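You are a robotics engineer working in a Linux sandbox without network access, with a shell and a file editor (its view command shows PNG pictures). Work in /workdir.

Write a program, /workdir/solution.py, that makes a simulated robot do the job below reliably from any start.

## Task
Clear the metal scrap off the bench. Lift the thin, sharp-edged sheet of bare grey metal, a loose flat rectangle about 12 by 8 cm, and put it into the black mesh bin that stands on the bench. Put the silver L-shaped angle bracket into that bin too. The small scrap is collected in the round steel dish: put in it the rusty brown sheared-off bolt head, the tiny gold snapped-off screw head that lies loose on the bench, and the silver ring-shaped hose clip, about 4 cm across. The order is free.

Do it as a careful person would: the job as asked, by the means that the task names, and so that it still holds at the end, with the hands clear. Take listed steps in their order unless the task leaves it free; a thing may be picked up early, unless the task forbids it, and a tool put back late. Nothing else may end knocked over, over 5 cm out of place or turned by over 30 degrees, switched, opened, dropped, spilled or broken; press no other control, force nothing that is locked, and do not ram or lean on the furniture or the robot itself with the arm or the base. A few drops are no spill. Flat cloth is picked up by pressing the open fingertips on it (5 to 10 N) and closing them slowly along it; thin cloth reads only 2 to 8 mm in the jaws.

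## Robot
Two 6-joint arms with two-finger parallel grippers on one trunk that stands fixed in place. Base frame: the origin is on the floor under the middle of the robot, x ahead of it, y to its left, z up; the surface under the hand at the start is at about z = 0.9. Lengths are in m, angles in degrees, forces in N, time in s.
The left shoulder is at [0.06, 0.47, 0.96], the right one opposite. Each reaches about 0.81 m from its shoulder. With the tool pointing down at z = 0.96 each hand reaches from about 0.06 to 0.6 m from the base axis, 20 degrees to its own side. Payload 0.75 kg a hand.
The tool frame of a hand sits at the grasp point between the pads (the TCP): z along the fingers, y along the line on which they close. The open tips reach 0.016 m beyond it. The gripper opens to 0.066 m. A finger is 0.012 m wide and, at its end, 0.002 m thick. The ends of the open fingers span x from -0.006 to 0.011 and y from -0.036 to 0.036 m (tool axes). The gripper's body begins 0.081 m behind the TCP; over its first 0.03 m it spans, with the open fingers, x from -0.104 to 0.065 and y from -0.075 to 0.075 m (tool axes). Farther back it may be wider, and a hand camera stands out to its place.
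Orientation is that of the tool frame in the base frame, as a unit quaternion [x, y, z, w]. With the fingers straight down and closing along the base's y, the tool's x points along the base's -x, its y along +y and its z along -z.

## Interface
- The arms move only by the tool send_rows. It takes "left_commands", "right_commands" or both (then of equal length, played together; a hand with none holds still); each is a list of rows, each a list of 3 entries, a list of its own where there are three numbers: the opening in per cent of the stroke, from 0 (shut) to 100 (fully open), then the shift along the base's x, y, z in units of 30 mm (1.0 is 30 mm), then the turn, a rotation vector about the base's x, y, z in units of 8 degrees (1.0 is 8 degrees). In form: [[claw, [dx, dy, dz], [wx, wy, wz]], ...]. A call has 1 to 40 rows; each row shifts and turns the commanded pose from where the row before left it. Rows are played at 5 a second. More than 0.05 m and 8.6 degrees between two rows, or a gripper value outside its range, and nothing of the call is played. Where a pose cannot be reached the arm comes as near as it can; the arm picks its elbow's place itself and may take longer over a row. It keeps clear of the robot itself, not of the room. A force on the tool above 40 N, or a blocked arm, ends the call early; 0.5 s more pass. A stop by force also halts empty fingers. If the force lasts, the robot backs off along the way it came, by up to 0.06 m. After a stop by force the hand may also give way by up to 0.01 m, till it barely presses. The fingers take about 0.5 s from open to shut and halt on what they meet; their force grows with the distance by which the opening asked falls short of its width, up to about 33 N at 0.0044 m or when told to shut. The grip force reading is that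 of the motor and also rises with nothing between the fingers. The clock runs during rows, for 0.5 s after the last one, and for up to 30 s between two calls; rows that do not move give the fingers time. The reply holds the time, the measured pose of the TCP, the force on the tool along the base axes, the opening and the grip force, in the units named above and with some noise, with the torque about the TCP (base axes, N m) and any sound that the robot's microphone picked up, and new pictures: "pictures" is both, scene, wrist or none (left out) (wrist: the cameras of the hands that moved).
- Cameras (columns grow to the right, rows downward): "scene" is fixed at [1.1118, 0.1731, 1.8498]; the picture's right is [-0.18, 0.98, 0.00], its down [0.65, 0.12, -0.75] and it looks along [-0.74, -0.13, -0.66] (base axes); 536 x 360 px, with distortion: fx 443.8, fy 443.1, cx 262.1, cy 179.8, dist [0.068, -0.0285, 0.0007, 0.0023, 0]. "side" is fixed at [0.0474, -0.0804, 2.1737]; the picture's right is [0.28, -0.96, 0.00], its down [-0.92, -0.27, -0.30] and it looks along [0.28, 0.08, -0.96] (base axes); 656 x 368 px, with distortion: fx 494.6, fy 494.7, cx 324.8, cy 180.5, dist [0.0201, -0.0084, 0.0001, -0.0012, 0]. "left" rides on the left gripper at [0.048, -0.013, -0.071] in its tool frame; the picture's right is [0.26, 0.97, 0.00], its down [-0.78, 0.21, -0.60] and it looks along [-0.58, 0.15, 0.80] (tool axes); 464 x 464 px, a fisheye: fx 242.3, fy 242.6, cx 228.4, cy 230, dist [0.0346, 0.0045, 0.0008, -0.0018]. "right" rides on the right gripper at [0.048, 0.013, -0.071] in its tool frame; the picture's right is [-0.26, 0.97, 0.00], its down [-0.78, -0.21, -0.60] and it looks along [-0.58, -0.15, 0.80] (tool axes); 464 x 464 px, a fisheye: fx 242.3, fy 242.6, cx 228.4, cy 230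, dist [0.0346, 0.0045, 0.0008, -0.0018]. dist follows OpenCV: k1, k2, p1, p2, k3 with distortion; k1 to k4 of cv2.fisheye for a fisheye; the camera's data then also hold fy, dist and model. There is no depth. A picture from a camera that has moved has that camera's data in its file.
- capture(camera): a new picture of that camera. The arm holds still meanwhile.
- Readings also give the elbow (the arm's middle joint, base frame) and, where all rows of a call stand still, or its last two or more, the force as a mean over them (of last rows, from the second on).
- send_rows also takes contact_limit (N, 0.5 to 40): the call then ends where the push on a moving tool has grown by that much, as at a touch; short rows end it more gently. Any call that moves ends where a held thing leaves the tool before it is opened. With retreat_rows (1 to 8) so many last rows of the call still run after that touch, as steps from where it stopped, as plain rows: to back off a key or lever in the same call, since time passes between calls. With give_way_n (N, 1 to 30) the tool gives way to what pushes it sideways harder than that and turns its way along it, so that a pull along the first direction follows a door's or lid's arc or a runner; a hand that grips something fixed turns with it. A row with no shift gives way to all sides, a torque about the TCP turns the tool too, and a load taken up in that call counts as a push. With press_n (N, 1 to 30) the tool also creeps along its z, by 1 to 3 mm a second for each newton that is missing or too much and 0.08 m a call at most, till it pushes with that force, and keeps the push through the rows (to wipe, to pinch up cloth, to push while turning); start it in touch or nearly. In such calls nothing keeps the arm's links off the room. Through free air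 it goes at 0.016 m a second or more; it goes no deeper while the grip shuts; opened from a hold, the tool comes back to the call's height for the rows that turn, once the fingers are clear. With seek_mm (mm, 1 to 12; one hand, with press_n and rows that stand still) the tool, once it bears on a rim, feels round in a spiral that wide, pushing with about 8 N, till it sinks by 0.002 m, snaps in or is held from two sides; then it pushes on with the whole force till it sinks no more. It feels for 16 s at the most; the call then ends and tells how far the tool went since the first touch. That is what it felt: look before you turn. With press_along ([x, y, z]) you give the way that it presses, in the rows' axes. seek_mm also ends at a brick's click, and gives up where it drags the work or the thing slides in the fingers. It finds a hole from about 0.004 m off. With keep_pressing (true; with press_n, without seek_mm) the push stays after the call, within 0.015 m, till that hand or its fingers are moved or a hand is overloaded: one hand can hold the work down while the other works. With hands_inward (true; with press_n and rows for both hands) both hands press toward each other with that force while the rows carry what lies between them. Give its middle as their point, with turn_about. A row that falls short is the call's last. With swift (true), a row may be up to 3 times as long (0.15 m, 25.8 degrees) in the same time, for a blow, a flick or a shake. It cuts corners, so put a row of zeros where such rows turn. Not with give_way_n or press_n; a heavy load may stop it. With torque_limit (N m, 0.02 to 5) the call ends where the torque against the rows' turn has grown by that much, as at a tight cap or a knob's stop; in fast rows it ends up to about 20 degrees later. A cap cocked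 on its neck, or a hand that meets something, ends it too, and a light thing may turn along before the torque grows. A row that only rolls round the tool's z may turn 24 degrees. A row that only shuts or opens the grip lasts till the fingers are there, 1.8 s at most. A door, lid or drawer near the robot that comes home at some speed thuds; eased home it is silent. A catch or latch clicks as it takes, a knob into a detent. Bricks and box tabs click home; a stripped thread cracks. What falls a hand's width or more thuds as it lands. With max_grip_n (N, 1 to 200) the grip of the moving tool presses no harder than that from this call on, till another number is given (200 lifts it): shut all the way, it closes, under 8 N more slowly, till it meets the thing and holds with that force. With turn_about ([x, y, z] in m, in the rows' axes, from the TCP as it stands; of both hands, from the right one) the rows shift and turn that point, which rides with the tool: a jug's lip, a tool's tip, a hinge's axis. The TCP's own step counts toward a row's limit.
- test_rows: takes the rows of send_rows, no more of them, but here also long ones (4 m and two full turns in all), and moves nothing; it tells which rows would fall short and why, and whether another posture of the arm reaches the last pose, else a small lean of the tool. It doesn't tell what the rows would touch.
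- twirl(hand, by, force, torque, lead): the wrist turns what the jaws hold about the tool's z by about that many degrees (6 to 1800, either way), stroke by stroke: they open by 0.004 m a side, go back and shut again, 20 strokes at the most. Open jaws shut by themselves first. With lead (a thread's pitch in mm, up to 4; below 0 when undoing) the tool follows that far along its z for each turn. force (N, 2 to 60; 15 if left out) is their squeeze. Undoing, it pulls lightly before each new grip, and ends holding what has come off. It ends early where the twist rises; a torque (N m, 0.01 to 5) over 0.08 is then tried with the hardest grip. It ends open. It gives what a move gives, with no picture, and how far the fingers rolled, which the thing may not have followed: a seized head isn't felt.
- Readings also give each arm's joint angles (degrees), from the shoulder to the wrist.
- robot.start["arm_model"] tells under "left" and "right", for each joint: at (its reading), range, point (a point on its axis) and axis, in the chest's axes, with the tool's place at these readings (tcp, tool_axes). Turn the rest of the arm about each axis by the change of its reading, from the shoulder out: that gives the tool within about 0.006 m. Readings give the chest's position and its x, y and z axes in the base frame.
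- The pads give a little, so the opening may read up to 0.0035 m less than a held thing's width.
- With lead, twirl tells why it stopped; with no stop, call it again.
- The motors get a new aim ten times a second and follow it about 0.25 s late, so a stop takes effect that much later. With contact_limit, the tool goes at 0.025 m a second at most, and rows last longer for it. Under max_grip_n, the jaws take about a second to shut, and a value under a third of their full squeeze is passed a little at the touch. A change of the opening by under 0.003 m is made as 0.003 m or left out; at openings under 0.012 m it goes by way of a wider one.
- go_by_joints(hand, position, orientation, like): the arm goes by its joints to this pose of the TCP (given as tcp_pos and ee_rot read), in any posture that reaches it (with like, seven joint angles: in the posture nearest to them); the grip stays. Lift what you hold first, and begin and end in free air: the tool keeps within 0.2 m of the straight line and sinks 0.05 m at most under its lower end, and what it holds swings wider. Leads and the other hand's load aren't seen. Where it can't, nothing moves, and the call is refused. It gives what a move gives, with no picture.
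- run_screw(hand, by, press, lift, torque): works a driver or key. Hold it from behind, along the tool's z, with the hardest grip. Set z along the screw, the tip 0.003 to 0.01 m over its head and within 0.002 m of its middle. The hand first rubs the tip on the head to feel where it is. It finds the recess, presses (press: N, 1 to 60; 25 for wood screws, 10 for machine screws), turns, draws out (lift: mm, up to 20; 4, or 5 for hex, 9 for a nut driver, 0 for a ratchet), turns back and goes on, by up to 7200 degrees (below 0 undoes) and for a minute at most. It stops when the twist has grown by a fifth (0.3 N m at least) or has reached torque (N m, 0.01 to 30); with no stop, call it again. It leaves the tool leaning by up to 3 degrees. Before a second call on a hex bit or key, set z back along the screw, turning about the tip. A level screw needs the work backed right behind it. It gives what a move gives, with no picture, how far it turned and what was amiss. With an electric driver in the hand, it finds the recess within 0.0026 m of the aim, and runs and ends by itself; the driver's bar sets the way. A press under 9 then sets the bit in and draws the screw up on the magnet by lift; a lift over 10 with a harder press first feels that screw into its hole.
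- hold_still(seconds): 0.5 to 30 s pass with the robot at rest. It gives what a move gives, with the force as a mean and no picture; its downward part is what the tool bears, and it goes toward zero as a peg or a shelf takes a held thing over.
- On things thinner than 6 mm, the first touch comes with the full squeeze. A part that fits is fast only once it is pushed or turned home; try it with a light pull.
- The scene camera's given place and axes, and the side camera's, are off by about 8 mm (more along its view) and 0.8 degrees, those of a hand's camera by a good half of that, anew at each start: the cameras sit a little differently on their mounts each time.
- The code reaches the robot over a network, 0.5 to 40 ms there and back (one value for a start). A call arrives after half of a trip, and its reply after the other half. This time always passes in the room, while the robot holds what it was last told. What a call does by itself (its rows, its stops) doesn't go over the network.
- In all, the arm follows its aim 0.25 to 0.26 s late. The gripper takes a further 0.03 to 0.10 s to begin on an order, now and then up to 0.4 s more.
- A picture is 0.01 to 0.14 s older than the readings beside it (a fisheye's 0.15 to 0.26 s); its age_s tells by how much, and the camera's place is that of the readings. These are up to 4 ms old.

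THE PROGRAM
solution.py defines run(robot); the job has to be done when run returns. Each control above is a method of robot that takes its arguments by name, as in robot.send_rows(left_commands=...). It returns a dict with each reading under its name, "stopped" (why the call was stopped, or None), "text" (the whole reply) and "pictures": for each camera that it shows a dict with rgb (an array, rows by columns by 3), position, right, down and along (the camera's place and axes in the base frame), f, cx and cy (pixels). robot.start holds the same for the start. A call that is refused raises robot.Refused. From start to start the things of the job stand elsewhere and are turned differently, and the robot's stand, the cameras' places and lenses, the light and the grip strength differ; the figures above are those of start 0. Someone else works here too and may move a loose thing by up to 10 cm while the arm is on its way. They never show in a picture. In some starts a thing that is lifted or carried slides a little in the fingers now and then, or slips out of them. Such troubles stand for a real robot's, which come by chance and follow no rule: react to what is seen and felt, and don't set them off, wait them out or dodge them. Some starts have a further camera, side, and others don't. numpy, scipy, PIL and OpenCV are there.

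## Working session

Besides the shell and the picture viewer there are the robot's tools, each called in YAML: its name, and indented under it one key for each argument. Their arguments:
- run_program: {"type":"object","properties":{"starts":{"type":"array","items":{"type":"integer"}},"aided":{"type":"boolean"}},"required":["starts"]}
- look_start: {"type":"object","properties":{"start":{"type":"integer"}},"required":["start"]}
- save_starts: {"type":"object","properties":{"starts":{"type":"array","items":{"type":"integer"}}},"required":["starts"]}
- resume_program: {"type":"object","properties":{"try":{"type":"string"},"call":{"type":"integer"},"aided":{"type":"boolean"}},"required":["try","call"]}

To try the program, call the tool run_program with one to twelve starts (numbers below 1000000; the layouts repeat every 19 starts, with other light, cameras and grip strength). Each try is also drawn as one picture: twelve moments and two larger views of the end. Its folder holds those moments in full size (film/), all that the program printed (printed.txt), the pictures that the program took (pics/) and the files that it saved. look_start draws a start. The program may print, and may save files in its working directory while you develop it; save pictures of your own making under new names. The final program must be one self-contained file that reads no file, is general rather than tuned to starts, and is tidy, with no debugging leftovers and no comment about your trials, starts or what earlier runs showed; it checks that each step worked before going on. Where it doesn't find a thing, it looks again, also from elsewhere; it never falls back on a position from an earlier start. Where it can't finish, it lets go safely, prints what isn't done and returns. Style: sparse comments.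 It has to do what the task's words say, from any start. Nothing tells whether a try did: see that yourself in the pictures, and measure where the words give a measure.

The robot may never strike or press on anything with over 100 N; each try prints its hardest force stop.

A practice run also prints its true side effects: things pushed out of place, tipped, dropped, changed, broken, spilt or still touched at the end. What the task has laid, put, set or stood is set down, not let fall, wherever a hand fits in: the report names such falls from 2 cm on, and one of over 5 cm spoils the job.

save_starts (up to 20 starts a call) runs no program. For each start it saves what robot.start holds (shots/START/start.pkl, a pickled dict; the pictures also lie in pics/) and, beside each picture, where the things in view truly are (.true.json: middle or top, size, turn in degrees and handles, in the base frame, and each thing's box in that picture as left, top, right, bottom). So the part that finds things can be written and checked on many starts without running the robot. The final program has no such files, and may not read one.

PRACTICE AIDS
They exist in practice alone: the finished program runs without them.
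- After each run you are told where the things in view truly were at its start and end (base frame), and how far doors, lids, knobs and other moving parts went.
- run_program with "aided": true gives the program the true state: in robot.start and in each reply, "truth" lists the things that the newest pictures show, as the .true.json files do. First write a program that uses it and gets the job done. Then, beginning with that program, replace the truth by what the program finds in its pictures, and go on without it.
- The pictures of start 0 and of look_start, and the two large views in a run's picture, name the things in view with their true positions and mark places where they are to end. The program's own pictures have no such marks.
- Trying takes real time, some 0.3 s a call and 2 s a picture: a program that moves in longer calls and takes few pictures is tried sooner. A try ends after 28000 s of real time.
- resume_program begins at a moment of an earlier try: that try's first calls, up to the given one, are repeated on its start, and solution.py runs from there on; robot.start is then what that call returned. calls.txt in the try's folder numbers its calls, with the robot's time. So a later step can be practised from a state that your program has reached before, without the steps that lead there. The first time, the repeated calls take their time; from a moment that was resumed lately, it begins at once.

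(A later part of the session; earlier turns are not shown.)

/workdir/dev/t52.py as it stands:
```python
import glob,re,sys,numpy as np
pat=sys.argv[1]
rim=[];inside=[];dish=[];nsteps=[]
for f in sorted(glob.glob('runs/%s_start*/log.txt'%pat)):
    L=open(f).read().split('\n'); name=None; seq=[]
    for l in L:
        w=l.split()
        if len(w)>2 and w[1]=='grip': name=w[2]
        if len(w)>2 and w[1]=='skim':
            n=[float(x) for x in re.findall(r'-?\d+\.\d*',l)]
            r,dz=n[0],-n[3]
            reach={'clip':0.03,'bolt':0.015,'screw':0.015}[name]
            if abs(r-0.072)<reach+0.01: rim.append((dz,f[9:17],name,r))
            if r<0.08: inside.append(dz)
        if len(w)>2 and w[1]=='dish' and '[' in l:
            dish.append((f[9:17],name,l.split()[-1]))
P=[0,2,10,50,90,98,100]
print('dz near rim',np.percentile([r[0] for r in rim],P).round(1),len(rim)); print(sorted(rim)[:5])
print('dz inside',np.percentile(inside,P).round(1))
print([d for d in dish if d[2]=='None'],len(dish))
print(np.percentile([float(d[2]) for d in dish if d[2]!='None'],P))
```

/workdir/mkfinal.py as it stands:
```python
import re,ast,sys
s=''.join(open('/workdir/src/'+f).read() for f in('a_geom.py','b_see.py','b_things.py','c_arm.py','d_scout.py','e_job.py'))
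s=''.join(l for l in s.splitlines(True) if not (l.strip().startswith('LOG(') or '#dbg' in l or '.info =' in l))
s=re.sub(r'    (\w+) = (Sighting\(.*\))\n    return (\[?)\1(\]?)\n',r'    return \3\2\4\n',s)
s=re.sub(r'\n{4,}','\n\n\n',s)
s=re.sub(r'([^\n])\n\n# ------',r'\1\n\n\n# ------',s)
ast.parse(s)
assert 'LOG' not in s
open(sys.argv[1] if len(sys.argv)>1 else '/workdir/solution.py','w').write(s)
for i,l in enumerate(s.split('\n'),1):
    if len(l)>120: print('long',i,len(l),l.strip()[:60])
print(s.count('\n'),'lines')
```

run_program:
  starts: [565,566,567,568,569,570,571,572,573,574,575,576]

```text
start 565: the program ran to its end; ended at 401 s after 335 calls; force stops 0; side effects: none; picture: runs/037_start565/film.png
truly, at the start (base frame, m): box cover plate middle [0.38, -0.32, 0.901], turned -90.0 degrees; waste paper basket middle [0.545, -0.125, 1.045], turned -179.0 degrees; angle bracket middle [0.446, -0.418, 0.925], turned 153.0 degrees; sheared bolt head middle [0.425, 0.326, 0.905], turned -122.0 degrees; steel parts dish middle [0.498, 0.153, 0.921], turned 77.0 degrees; snapped screw head middle [0.362, 0.005, 0.904], turned -59.0 degrees; hose clip middle [0.325, 0.103, 0.906], turned 11.0 degrees
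truly, at the end (base frame, m): box cover plate middle [0.527, -0.097, 0.907], turned -36.0 degrees; waste paper basket middle [0.544, -0.124, 1.045], turned -179.0 degrees; angle bracket middle [0.577, -0.117, 0.929], turned 170.0 degrees; sheared bolt head middle [0.47, 0.173, 0.919], turned -150.0 degrees; steel parts dish middle [0.496, 0.154, 0.921], turned 76.0 degrees; snapped screw head middle [0.468, 0.13, 0.918], turned -3.0 degrees; hose clip middle [0.523, 0.154, 0.92], turned 77.0 degrees
truly, parts that move: purple case lid turns from 0 (shut) to 191 (open) degrees: 190.6 at the start, 190.6 to 190.6 on the way, 190.6 at the end; clear bit cover turns from 0 (shut) to 200 (open) degrees: 200 at the start, 200 to 200 on the way, 200 at the end; gauge spindle turns from 0 (shut) to 122 (open) degrees: 0 at the start, 0 to 0 on the way, 0 at the end; red peak hand turns from 0 (shut) to 124 (open) degrees: 0 at the start, 0 to 0 on the way, 0 at the end
All the scrap is cleared.

start 566: the program ran to its end; ended at 461 s after 381 calls; force stops 0; side effects: none; picture: runs/037_start566/film.png
truly, at the start (base frame, m): box cover plate middle [0.38, -0.37, 0.901], turned -90.0 degrees; waste paper basket middle [0.533, -0.165, 1.045], turned 86.0 degrees; angle bracket middle [0.469, -0.482, 0.925], turned 89.0 degrees; sheared bolt head middle [0.451, 0.074, 0.905], turned 1.0 degrees; steel parts dish middle [0.477, 0.216, 0.921], turned 11.0 degrees; snapped screw head middle [0.373, 0.014, 0.904], turned -56.0 degrees; hose clip middle [0.281, -0.046, 0.906], turned 100.0 degrees
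truly, at the end (base frame, m): box cover plate middle [0.555, -0.179, 0.905], turned 124.0 degrees; waste paper basket middle [0.531, -0.168, 1.045], turned 86.0 degrees; angle bracket middle [0.615, -0.134, 0.921], turned 74.0 degrees; sheared bolt head middle [0.457, 0.234, 0.919], turned -35.0 degrees; steel parts dish middle [0.476, 0.214, 0.921], turned 9.0 degrees; snapped screw head middle [0.449, 0.194, 0.918], turned -76.0 degrees; hose clip middle [0.501, 0.212, 0.92], turned 103.0 degrees
truly, parts that move: purple case lid turns from 0 (shut) to 191 (open) degrees: 190.6 at the start, 190.6 to 190.6 on the way, 190.6 at the end; clear bit cover turns from 0 (shut) to 200 (open) degrees: 200 at the start, 200 to 200 on the way, 200 at the end; gauge spindle turns from 0 (shut) to 122 (open) degrees: 0 at the start, 0 to 0 on the way, 0 at the end; red peak hand turns from 0 (shut) to 124 (open) degrees: 0 at the start, 0 to 0 on the way, 0 at the end
Setback: the left arm did not get there (stopped in row 5 (left hand): the held thing left the tool; the commanded pose is now the measured one).
All the scrap is cleared.

start 567: the program ran to its end; ended at 474 s after 382 calls; force stops 0; side effects: none; picture: runs/037_start567/film.png
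truly, at the start (base frame, m): box cover plate middle [0.43, -0.42, 0.901], turned -90.0 degrees; waste paper basket middle [0.606, -0.248, 1.045], turned 0.0 degrees; angle bracket middle [0.438, -0.559, 0.925], turned 104.0 degrees; sheared bolt head middle [0.408, 0.26, 0.905], turned -40.0 degrees; steel parts dish middle [0.536, 0.184, 0.921], turned -82.0 degrees; snapped screw head middle [0.372, -0.049, 0.904], turned 111.0 degrees; hose clip middle [0.443, 0.015, 0.906], turned -10.0 degrees
truly, at the end (base frame, m): box cover plate middle [0.618, -0.28, 0.905], turned 105.0 degrees; waste paper basket middle [0.606, -0.25, 1.045], turned 0.0 degrees; angle bracket middle [0.574, -0.196, 0.907], turned -58.0 degrees; sheared bolt head middle [0.511, 0.205, 0.919], turned -30.0 degrees; steel parts dish middle [0.536, 0.184, 0.921], turned -82.0 degrees; snapped screw head middle [0.504, 0.16, 0.918], turned -171.0 degrees; hose clip middle [0.55, 0.181, 0.92], turned -72.0 degrees
truly, parts that move: clear bit cover turns from 0 (shut) to 200 (open) degrees: 200 at the start, 200 to 200 on the way, 200 at the end; purple case lid turns from 0 (shut) to 191 (open) degrees: 190.6 at the start, 190.6 to 190.6 on the way, 190.6 at the end
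Setback: the clip is no longer under the hand.
All the scrap is cleared.

start 568: the program ran to its end; ended at 542 s after 406 calls; force stops 0; side effects: none; picture: runs/037_start568/film.png
truly, at the start (base frame, m): box cover plate middle [0.43, -0.17, 0.901], turned -90.0 degrees; waste paper basket middle [0.566, 0.1, 1.045], turned 89.0 degrees; angle bracket middle [0.523, -0.325, 0.925], turned 54.0 degrees; sheared bolt head middle [0.511, 0.445, 0.905], turned 27.0 degrees; steel parts dish middle [0.541, 0.333, 0.921], turned 83.0 degrees; snapped screw head middle [0.375, 0.129, 0.904], turned 90.0 degrees; hose clip middle [0.337, 0.217, 0.906], turned 60.0 degrees
truly, at the end (base frame, m): box cover plate middle [0.561, 0.078, 0.905], turned -112.0 degrees; waste paper basket middle [0.562, 0.101, 1.045], turned 88.0 degrees; angle bracket middle [0.507, 0.144, 0.929], turned 152.0 degrees; steel parts dish middle [0.54, 0.334, 0.921], turned 83.0 degrees; hose clip middle [0.555, 0.347, 0.92], turned 122.0 degrees
truly, parts that move: clear bit cover turns from 0 (shut) to 200 (open) degrees: 200 at the start, 200 to 200 on the way, 200 at the end; purple case lid turns from 0 (shut) to 191 (open) degrees: 190.6 at the start, 190.6 to 190.6 on the way, 190.6 at the end; gauge spindle turns from 0 (shut) to 122 (open) degrees: 0 at the start, 0 to 0 on the way, 0 at the end; red peak hand turns from 0 (shut) to 124 (open) degrees: 0 at the start, 0 to 0 on the way, 0 at the end
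All the scrap is cleared.

start 569: the program ran to its end; ended at 586 s after 428 calls; force stops 0; side effects: none; picture: runs/037_start569/film.png
truly, at the start (base frame, m): box cover plate middle [0.38, -0.12, 0.901], turned -90.0 degrees; waste paper basket middle [0.53, 0.1, 1.045], turned -90.0 degrees; angle bracket middle [0.459, -0.278, 0.925], turned 56.0 degrees; sheared bolt head middle [0.255, 0.357, 0.905], turned -8.0 degrees; steel parts dish middle [0.5, 0.37, 0.921], turned -90.0 degrees; snapped screw head middle [0.257, 0.148, 0.904], turned 48.0 degrees; hose clip middle [0.38, 0.365, 0.906], turned -136.0 degrees; ten millimetre washer middle [0.57, -0.615, 0.901], turned -65.0 degrees; ten millimetre nut middle [0.6, -0.565, 0.904], turned -90.0 degrees
truly, at the end (base frame, m): box cover plate middle [0.565, 0.107, 0.905], turned -49.0 degrees; waste paper basket middle [0.533, 0.099, 1.045], turned -90.0 degrees; angle bracket middle [0.469, 0.137, 0.929], turned 86.0 degrees; sheared bolt head middle [0.473, 0.392, 0.919], turned -30.0 degrees; steel parts dish middle [0.5, 0.37, 0.921], turned -90.0 degrees; hose clip middle [0.53, 0.368, 0.92], turned 70.0 degrees; ten millimetre washer middle [0.57, -0.615, 0.901], turned -65.0 degrees; ten millimetre nut middle [0.6, -0.565, 0.904], turned -90.0 degrees
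truly, parts that move: clear bit cover turns from 0 (shut) to 200 (open) degrees: 200 at the start, 200 to 200 on the way, 200 at the end; gauge spindle turns from 0 (shut) to 122 (open) degrees: 0 at the start, 0 to 0 on the way, 0 at the end; red peak hand turns from 0 (shut) to 124 (open) degrees: 0 at the start, 0 to 0 on the way, 0 at the end; purple case lid turns from 0 (shut) to 191 (open) degrees: 190.6 at the start, 190.6 to 190.6 on the way, 190.6 at the end
Setback: the left arm did not get there (stopped in row 8 (left hand): the held thing left the tool; the commanded pose is now the measured one).
All the scrap is cleared.

start 570: the program ran to its end; ended at 448 s after 352 calls; force stops 0; side effects: none; picture: runs/037_start570/film.png
truly, at the start (base frame, m): box cover plate middle [0.38, -0.42, 0.901], turned -90.0 degrees; waste paper basket middle [0.517, -0.136, 1.045], turned 179.0 degrees; angle bracket middle [0.465, -0.41, 0.925], turned -13.0 degrees; sheared bolt head middle [0.343, 0.09, 0.905], turned -147.0 degrees; steel parts dish middle [0.484, 0.115, 0.921], turned 11.0 degrees; snapped screw head middle [0.26, -0.064, 0.904], turned 51.0 degrees; hose clip middle [0.283, 0.036, 0.906], turned 137.0 degrees
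truly, at the end (base frame, m): box cover plate middle [0.489, -0.115, 0.905], turned -39.0 degrees; waste paper basket middle [0.512, -0.135, 1.045], turned 179.0 degrees; angle bracket middle [0.587, -0.14, 0.929], turned 79.0 degrees; sheared bolt head middle [0.456, 0.129, 0.919], turned -166.0 degrees; steel parts dish middle [0.486, 0.114, 0.921], turned 13.0 degrees; snapped screw head middle [0.457, 0.082, 0.918], turned 137.0 degrees; hose clip middle [0.513, 0.11, 0.92], turned 87.0 degrees
truly, parts that move: purple case lid turns from 0 (shut) to 191 (open) degrees: 190.6 at the start, 190.6 to 190.6 on the way, 190.6 at the end; clear bit cover turns from 0 (shut) to 200 (open) degrees: 200 at the start, 200 to 200 on the way, 200 at the end
All the scrap is cleared.

start 571: the program ran to its end; ended at 606 s after 501 calls; force stops 0; side effects: none; picture: runs/037_start571/film.png
truly, at the start (base frame, m): box cover plate middle [0.38, -0.32, 0.901], turned -90.0 degrees; waste paper basket middle [0.553, -0.115, 1.045], turned 180.0 degrees; angle bracket middle [0.466, -0.317, 0.925], turned -75.0 degrees; sheared bolt head middle [0.296, 0.21, 0.905], turned 175.0 degrees; steel parts dish middle [0.458, 0.262, 0.921], turned -76.0 degrees; snapped screw head middle [0.317, 0.11, 0.904], turned 31.0 degrees; hose clip middle [0.27, 0.011, 0.906], turned 1.0 degrees
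truly, at the end (base frame, m): box cover plate middle [0.568, -0.105, 0.905], turned -152.0 degrees; waste paper basket middle [0.553, -0.115, 1.045], turned 179.0 degrees; angle bracket middle [0.61, -0.165, 0.929], turned -36.0 degrees; sheared bolt head middle [0.433, 0.28, 0.919], turned 151.0 degrees; steel parts dish middle [0.458, 0.261, 0.921], turned -75.0 degrees; snapped screw head middle [0.431, 0.24, 0.918], turned 84.0 degrees; hose clip middle [0.471, 0.258, 0.92], turned -73.0 degrees
truly, parts that move: purple case lid turns from 0 (shut) to 191 (open) degrees: 190.6 at the start, 190.6 to 190.6 on the way, 190.6 at the end; clear bit cover turns from 0 (shut) to 200 (open) degrees: 200 at the start, 200 to 200 on the way, 200 at the end
Setback: the left arm did not get there (stopped in row 5 (left hand): the held thing left the tool; the commanded pose is now the measured one).
Setback: the jaws missed the clip.
Setback: the right arm did not get there (stopped in row 19 (right hand): the held thing left the tool; the commanded pose is now the measured one).
All the scrap is cleared.

start 572: the program ran to its end; ended at 433 s after 333 calls; force stops 0; side effects: none; picture: runs/037_start572/film.png
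truly, at the start (base frame, m): box cover plate middle [0.38, -0.32, 0.901], turned -90.0 degrees; waste paper basket middle [0.53, -0.1, 1.045], turned -90.0 degrees; angle bracket middle [0.498, -0.466, 0.925], turned 122.0 degrees; sheared bolt head middle [0.334, 0.2, 0.905], turned -80.0 degrees; steel parts dish middle [0.487, 0.232, 0.921], turned 95.0 degrees; snapped screw head middle [0.322, -0.012, 0.904], turned -75.0 degrees; hose clip middle [0.309, 0.101, 0.906], turned 27.0 degrees
truly, at the end (base frame, m): box cover plate middle [0.537, -0.121, 0.908], turned -155.0 degrees; waste paper basket middle [0.537, -0.095, 1.045], turned -90.0 degrees; angle bracket middle [0.546, -0.089, 0.929], turned -63.0 degrees; sheared bolt head middle [0.461, 0.251, 0.919], turned -88.0 degrees; steel parts dish middle [0.486, 0.232, 0.921], turned 93.0 degrees; snapped screw head middle [0.454, 0.208, 0.918], turned -25.0 degrees; hose clip middle [0.51, 0.234, 0.92], turned 79.0 degrees
truly, parts that move: purple case lid turns from 0 (shut) to 191 (open) degrees: 190.6 at the start, 190.6 to 190.6 on the way, 190.6 at the end; gauge spindle turns from 0 (shut) to 122 (open) degrees: 0 at the start, 0 to 0 on the way, 0 at the end; red peak hand turns from 0 (shut) to 124 (open) degrees: 0 at the start, 0 to 0 on the way, 0 at the end; clear bit cover turns from 0 (shut) to 200 (open) degrees: 200 at the start, 200 to 200 on the way, 200 at the end
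All the scrap is cleared.

start 573: the program ran to its end; ended at 510 s after 390 calls; force stops 0; side effects: none; picture: runs/037_start573/film.png
truly, at the start (base frame, m): box cover plate middle [0.38, -0.12, 0.901], turned -90.0 degrees; waste paper basket middle [0.508, 0.127, 1.045], turned -174.0 degrees; angle bracket middle [0.461, -0.289, 0.925], turned 157.0 degrees; sheared bolt head middle [0.363, 0.452, 0.905], turned -68.0 degrees; steel parts dish middle [0.502, 0.377, 0.921], turned -70.0 degrees; snapped screw head middle [0.29, 0.095, 0.904], turned -149.0 degrees; hose clip middle [0.272, 0.211, 0.906], turned -147.0 degrees; ten millimetre washer middle [0.57, -0.615, 0.901], turned -65.0 degrees; ten millimetre nut middle [0.6, -0.565, 0.904], turned -90.0 degrees
truly, at the end (base frame, m): box cover plate middle [0.516, 0.155, 0.905], turned 82.0 degrees; waste paper basket middle [0.508, 0.133, 1.045], turned -174.0 degrees; angle bracket middle [0.58, 0.104, 0.929], turned 168.0 degrees; sheared bolt head middle [0.477, 0.397, 0.919], turned -80.0 degrees; steel parts dish middle [0.501, 0.378, 0.921], turned -71.0 degrees; hose clip middle [0.516, 0.387, 0.92], turned -150.0 degrees; ten millimetre washer middle [0.57, -0.615, 0.901], turned -65.0 degrees; ten millimetre nut middle [0.6, -0.565, 0.904], turned -90.0 degrees
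truly, parts that move: clear bit cover turns from 0 (shut) to 200 (open) degrees: 200 at the start, 200 to 200 on the way, 200 at the end; purple case lid turns from 0 (shut) to 191 (open) degrees: 190.6 at the start, 190.6 to 190.6 on the way, 190.6 at the end; gauge spindle turns from 0 (shut) to 122 (open) degrees: 0 at the start, 0 to 0 on the way, 0 at the end; red peak hand turns from 0 (shut) to 124 (open) degrees: 0 at the start, 0 to 0 on the way, 0 at the end
Setback: the bracket is no longer under the hand.
All the scrap is cleared.

start 574: the program ran to its end; ended at 421 s after 338 calls; force stops 0; side effects: none; picture: runs/037_start574/film.png
truly, at the start (base frame, m): box cover plate middle [0.43, -0.37, 0.901], turned -90.0 degrees; waste paper basket middle [0.556, -0.174, 1.045], turned 3.0 degrees; angle bracket middle [0.513, -0.444, 0.925], turned 41.0 degrees; sheared bolt head middle [0.449, 0.072, 0.905], turned -77.0 degrees; steel parts dish middle [0.549, 0.228, 0.921], turned 11.0 degrees; snapped screw head middle [0.333, 0.007, 0.904], turned -24.0 degrees; hose clip middle [0.367, 0.071, 0.906], turned 179.0 degrees
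truly, at the end (base frame, m): box cover plate middle [0.553, -0.142, 0.905], turned -122.0 degrees; waste paper basket middle [0.556, -0.172, 1.045], turned 3.0 degrees; angle bracket middle [0.625, -0.167, 0.906], turned 86.0 degrees; sheared bolt head middle [0.518, 0.245, 0.919], turned -87.0 degrees; steel parts dish middle [0.548, 0.227, 0.921], turned 14.0 degrees; snapped screw head middle [0.52, 0.201, 0.918], turned 38.0 degrees; hose clip middle [0.559, 0.224, 0.92], turned -106.0 degrees
truly, parts that move: purple case lid turns from 0 (shut) to 191 (open) degrees: 190.6 at the start, 190.6 to 190.6 on the way, 190.6 at the end; clear bit cover turns from 0 (shut) to 200 (open) degrees: 200 at the start, 200 to 200 on the way, 200 at the end; gauge spindle turns from 0 (shut) to 122 (open) degrees: 0 at the start, 0 to 0 on the way, 0 at the end; red peak hand turns from 0 (shut) to 124 (open) degrees: 0 at the start, 0 to 0 on the way, 0 at the end
All the scrap is cleared.

start 575: the program ran to its end; ended at 428 s after 341 calls; force stops 0; side effects: none; picture: runs/037_start575/film.png
truly, at the start (base frame, m): box cover plate middle [0.43, -0.37, 0.901], turned -90.0 degrees; waste paper basket middle [0.568, -0.16, 1.045], turned -89.0 degrees; angle bracket middle [0.533, -0.491, 0.925], turned 1.0 degrees; sheared bolt head middle [0.404, 0.293, 0.905], turned -124.0 degrees; steel parts dish middle [0.521, 0.209, 0.921], turned -174.0 degrees; snapped screw head middle [0.353, -0.026, 0.904], turned 13.0 degrees; hose clip middle [0.342, 0.093, 0.906], turned 15.0 degrees
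truly, at the end (base frame, m): box cover plate middle [0.592, -0.18, 0.905], turned 170.0 degrees; waste paper basket middle [0.57, -0.16, 1.045], turned -89.0 degrees; angle bracket middle [0.502, -0.186, 0.929], turned 66.0 degrees; sheared bolt head middle [0.495, 0.232, 0.919], turned -129.0 degrees; steel parts dish middle [0.521, 0.211, 0.921], turned -173.0 degrees; snapped screw head middle [0.489, 0.187, 0.918], turned 122.0 degrees; hose clip middle [0.548, 0.212, 0.92], turned 70.0 degrees
truly, parts that move: purple case lid turns from 0 (shut) to 191 (open) degrees: 190.6 at the start, 190.6 to 190.6 on the way, 190.6 at the end; clear bit cover turns from 0 (shut) to 200 (open) degrees: 200 at the start, 200 to 200 on the way, 200 at the end; gauge spindle turns from 0 (shut) to 122 (open) degrees: 0 at the start, 0 to 0 on the way, 0 at the end; red peak hand turns from 0 (shut) to 124 (open) degrees: 0 at the start, 0 to 0 on the way, 0 at the end
All the scrap is cleared.

start 576: the program ran to its end; ended at 477 s after 375 calls; force stops 0; side effects: none; picture: runs/037_start576/film.png
truly, at the start (base frame, m): box cover plate middle [0.38, -0.32, 0.901], turned -90.0 degrees; waste paper basket middle [0.53, -0.1, 1.045], turned -90.0 degrees; angle bracket middle [0.451, -0.339, 0.925], turned -162.0 degrees; sheared bolt head middle [0.382, 0.31, 0.905], turned 115.0 degrees; steel parts dish middle [0.499, 0.243, 0.921], turned -166.0 degrees; snapped screw head middle [0.261, -0.039, 0.904], turned 114.0 degrees; hose clip middle [0.37, 0.224, 0.906], turned -1.0 degrees
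truly, at the end (base frame, m): box cover plate middle [0.543, -0.133, 0.905], turned 115.0 degrees; waste paper basket middle [0.531, -0.101, 1.045], turned -90.0 degrees; angle bracket middle [0.458, -0.094, 0.929], turned -15.0 degrees; sheared bolt head middle [0.471, 0.266, 0.919], turned 95.0 degrees; steel parts dish middle [0.498, 0.244, 0.921], turned -166.0 degrees; snapped screw head middle [0.47, 0.22, 0.918], turned -164.0 degrees; hose clip middle [0.528, 0.249, 0.92], turned 115.0 degrees
truly, parts that move: purple case lid turns from 0 (shut) to 191 (open) degrees: 190.6 at the start, 190.6 to 190.6 on the way, 190.6 at the end; shaft clip slides from 0 (shut) to 2 (open) mm: -0 at the start, -0 to -0 on the way, -0 at the end; clear bit cover turns from 0 (shut) to 200 (open) degrees: 200 at the start, 200 to 200 on the way, 200 at the end; red peak hand turns from 0 (shut) to 124 (open) degrees: 0 at the start, 0 to 0 on the way, 0 at the end; gauge spindle turns from 0 (shut) to 122 (open) degrees: 0 at the start, 0 to 0 on the way, 0 at the end
All the scrap is cleared.
```

```bash
cd /workdir && cat dev/lastdish.py; python dev/lastdish.py 037_start568:0.54,0.334 037_start569:0.5,0.37 037_start573:0.501,0.378; python dev/t52.py 037
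```

```text
import sys,glob,json,os,cv2,numpy as np
# lastdish.py run:x,y ...   last hand picture taken close over the dish
ims=[]
for a in sys.argv[1:]:
    run,xy=a.split(':'); xy=np.array(xy.split(','),float); best=None
    for f in sorted(glob.glob(f'/workdir/runs/{run}/pics/*left.json')+glob.glob(f'/workdir/runs/{run}/pics/*right.json'),key=lambda f:int(os.path.basename(f).split('_')[0])):
        if f.endswith('true.json'): continue
        d=json.load(open(f)); p=np.array(d['position'])
        if np.linalg.norm(p[:2]-xy)<0.11 and p[2]<1.11: best=f
    im=cv2.imread(best[:-5]+'.png')[20:330,77:387].copy()
    cv2.putText(im,run[-8:]+' '+os.path.basename(best)[:-5],(3,14),0,0.5,(0,255,0),1); ims.append(im)
cv2.imwrite('/workdir/pics/a.png',np.hstack(ims))
dz near rim [-4.7 -3.6 -1.4 -0.   1.6  6.9  8.8] 96
[(-4.7, 'start568', 'bolt', 0.095), (-3.9, 'start574', 'screw', 0.088), (-3.6, 'start576', 'screw', 0.09), (-3.3, 'start572', 'screw', 0.064), (-3.0, 'start575', 'screw', 0.089)]
dz inside [-11.1  -5.6  -1.1  -0.2   1.    6.1  10.5]
[] 45
[0.67   0.6964 0.798  0.89   0.97   0.9912 1.    ]
```

View /workdir/pics/a.png

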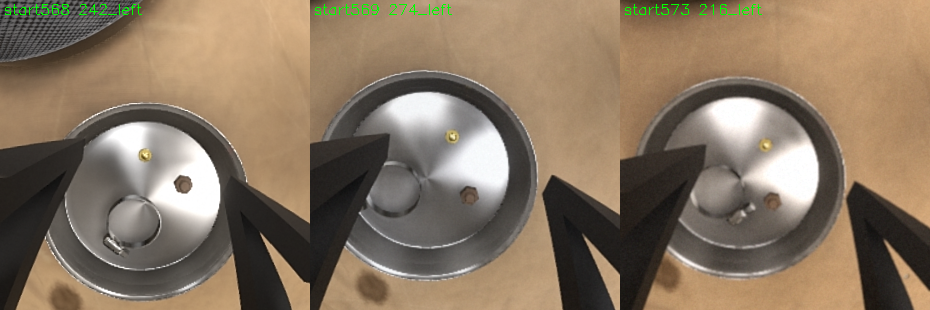

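```bash
cd /workdir && for s in 566 569 571; do echo == $s; grep -n -B4 -A6 "held thing left" runs/037_start$s/log.txt | grep -v "feel\|^--" | cut -c1-170 | grep -v "left_\|right_\|chest\|time_s" | head -34; done
```

```text
== 566
143-left joints allow a turn about the tool's z of: [100.0, -240.0]
146:stopped in row 5 left hand: the held thing left the tool; the commanded pose is now the measured one [0.407      0.10048849 0.99704189] [0.4064 0.0935 0.9777]
147-166 
148:166 PRINT Setback: the left arm did not get there stopped in row 5 left hand: the held thing left the tool; the commanded pose is now the measured one.
149-170 search left [0.34 0.1  1.07] {'screw': [0.396, 0.078], 0.94}
150-170 hover screw left 0.5 [0.396 0.077 0.916] 0.0 -112.0 0
151-173 steady screw [0.3959, 0.0736], 1.0, 0, None
152-175 steady screw [0.3959, 0.0738], 1.0, 0, None
153-176 check bin [ 0.568, -0.154], 0.62 {'bin': [ 0.56557589, -0.15315756], 'dish': [0.507, 0.222]} [ 0.535 -0.157]
154-180 aim screw [0.3959 0.0726 0.9707] [0.3964, 0.0736], 0.97, 0
== 569
49-left joints allow a turn about the tool's z of: [180.0, -160.0]
52:stopped in row 8 left hand: the held thing left the tool; the commanded pose is now the measured one [0.38389107 0.36095591 0.996     ] [0.3805 0.3623 0.9745]
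53-56 
54:56 PRINT Setback: the left arm did not get there stopped in row 8 left hand: the held thing left the tool; the commanded pose is now the measured one.
55-62 search left [0.41 0.4  1.07] {'clip': [0.405, 0.36 ], 0.68}
56-62 hover clip left 6.1 [0.404 0.36  0.917] 10.0 -173.0 0
57-65 steady clip [0.4039, 0.3574], 0.71, 165, None
58-67 steady clip [0.4039, 0.3572], 0.7, 165, None
59-68 check bin None {'bin': [0.49096781, 0.10450626], 'dish': [0.467, 0.369]} [0.517 0.107]
60-72 aim clip [0.4042 0.3579 0.9672] [0.4026, 0.3565], 0.65, 165
== 571
45-left joints allow a turn about the tool's z of: [150.0, -190.0]
48:stopped in row 5 left hand: the held thing left the tool; the commanded pose is now the measured one [0.26790023 0.01143058 0.996     ] [0.2654 0.0138 0.9534]
49-37 
50:37 PRINT Setback: the left arm did not get there stopped in row 5 left hand: the held thing left the tool; the commanded pose is now the measured one.
51-44 search left [ 0.27 -0.    1.07] {'clip': [0.262, 0.016], 0.76}
52-44 hover clip left 9.9 [0.261 0.015 0.916] 0.0 -120.0 0
53-47 steady clip [0.2623, 0.014 ], 0.7, 270, None
54-49 steady clip [0.2625, 0.0139], 0.68, 270, None
55-50 check bin [ 0.558, -0.114], 0.86 {'bin': [ 0.55687618, -0.11348613], 'dish': [0.469, 0.266]} [ 0.546 -0.119]
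56-54 aim clip [0.2622 0.0122 0.9702] [0.2628, 0.0152], 0.67, 270
298-right joints allow a turn about the tool's z of: [150.0, -190.0]
301:stopped in row 19 right hand: the held thing left the tool; the commanded pose is now the measured one [ 0.48756293 -0.13452954  1.33707365] [ 0.318  -0.0804  1.0831]
302-381 
303:381 PRINT Setback: the right arm did not get there stopped in row 19 right hand: the held thing left the tool; the commanded pose is now the measured one.
304-385 search right [ 0.27 -0.1   1.07] {'sheet': [ 0.395, -0.037], 1.0}
305-385 pinch at right -0.04
306-388 steady sheet [ 0.392, -0.037], 1.0, 51, None
307-390 steady sheet [ 0.392, -0.037], 1.0, 51, None
308-390 sheet right [ 0.392 -0.037] 0.241 1.0 0.2475
309-393 steady sheet [ 0.3997, -0.0438], 1.0, 52, None
```

```bash
cd /workdir && python mkfinal.py && md5sum solution.py && (python -m pyflakes solution.py 2>/dev/null || echo "no pyflakes") && grep -n "#" solution.py | head -30 && grep -n "open(\|pickle\|truth\|import " solution.py
```

```text
1708 lines
54f5a62e05f2961567c6cd4119fb14d3  solution.py
no pyflakes
82:# ---------------------------------------------------------------- pictures
269:# ---------------------------------------------------------------- finding things
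582:# ---------------------------------------------------------------- arms
879:# ---------------------------------------------------------------- keeping track
1110:# ---------------------------------------------------------------- the job
1191:    # -- choosing poses
1281:    # -- taking from above
1373:    # -- putting away
1515:    # -- the sheet
1636:    # -- the whole
2:import copy
3:import itertools
4:import math
6:import cv2
7:import numpy as np
8:from scipy import ndimage, optimize
9:from scipy.spatial.transform import Rotation
```

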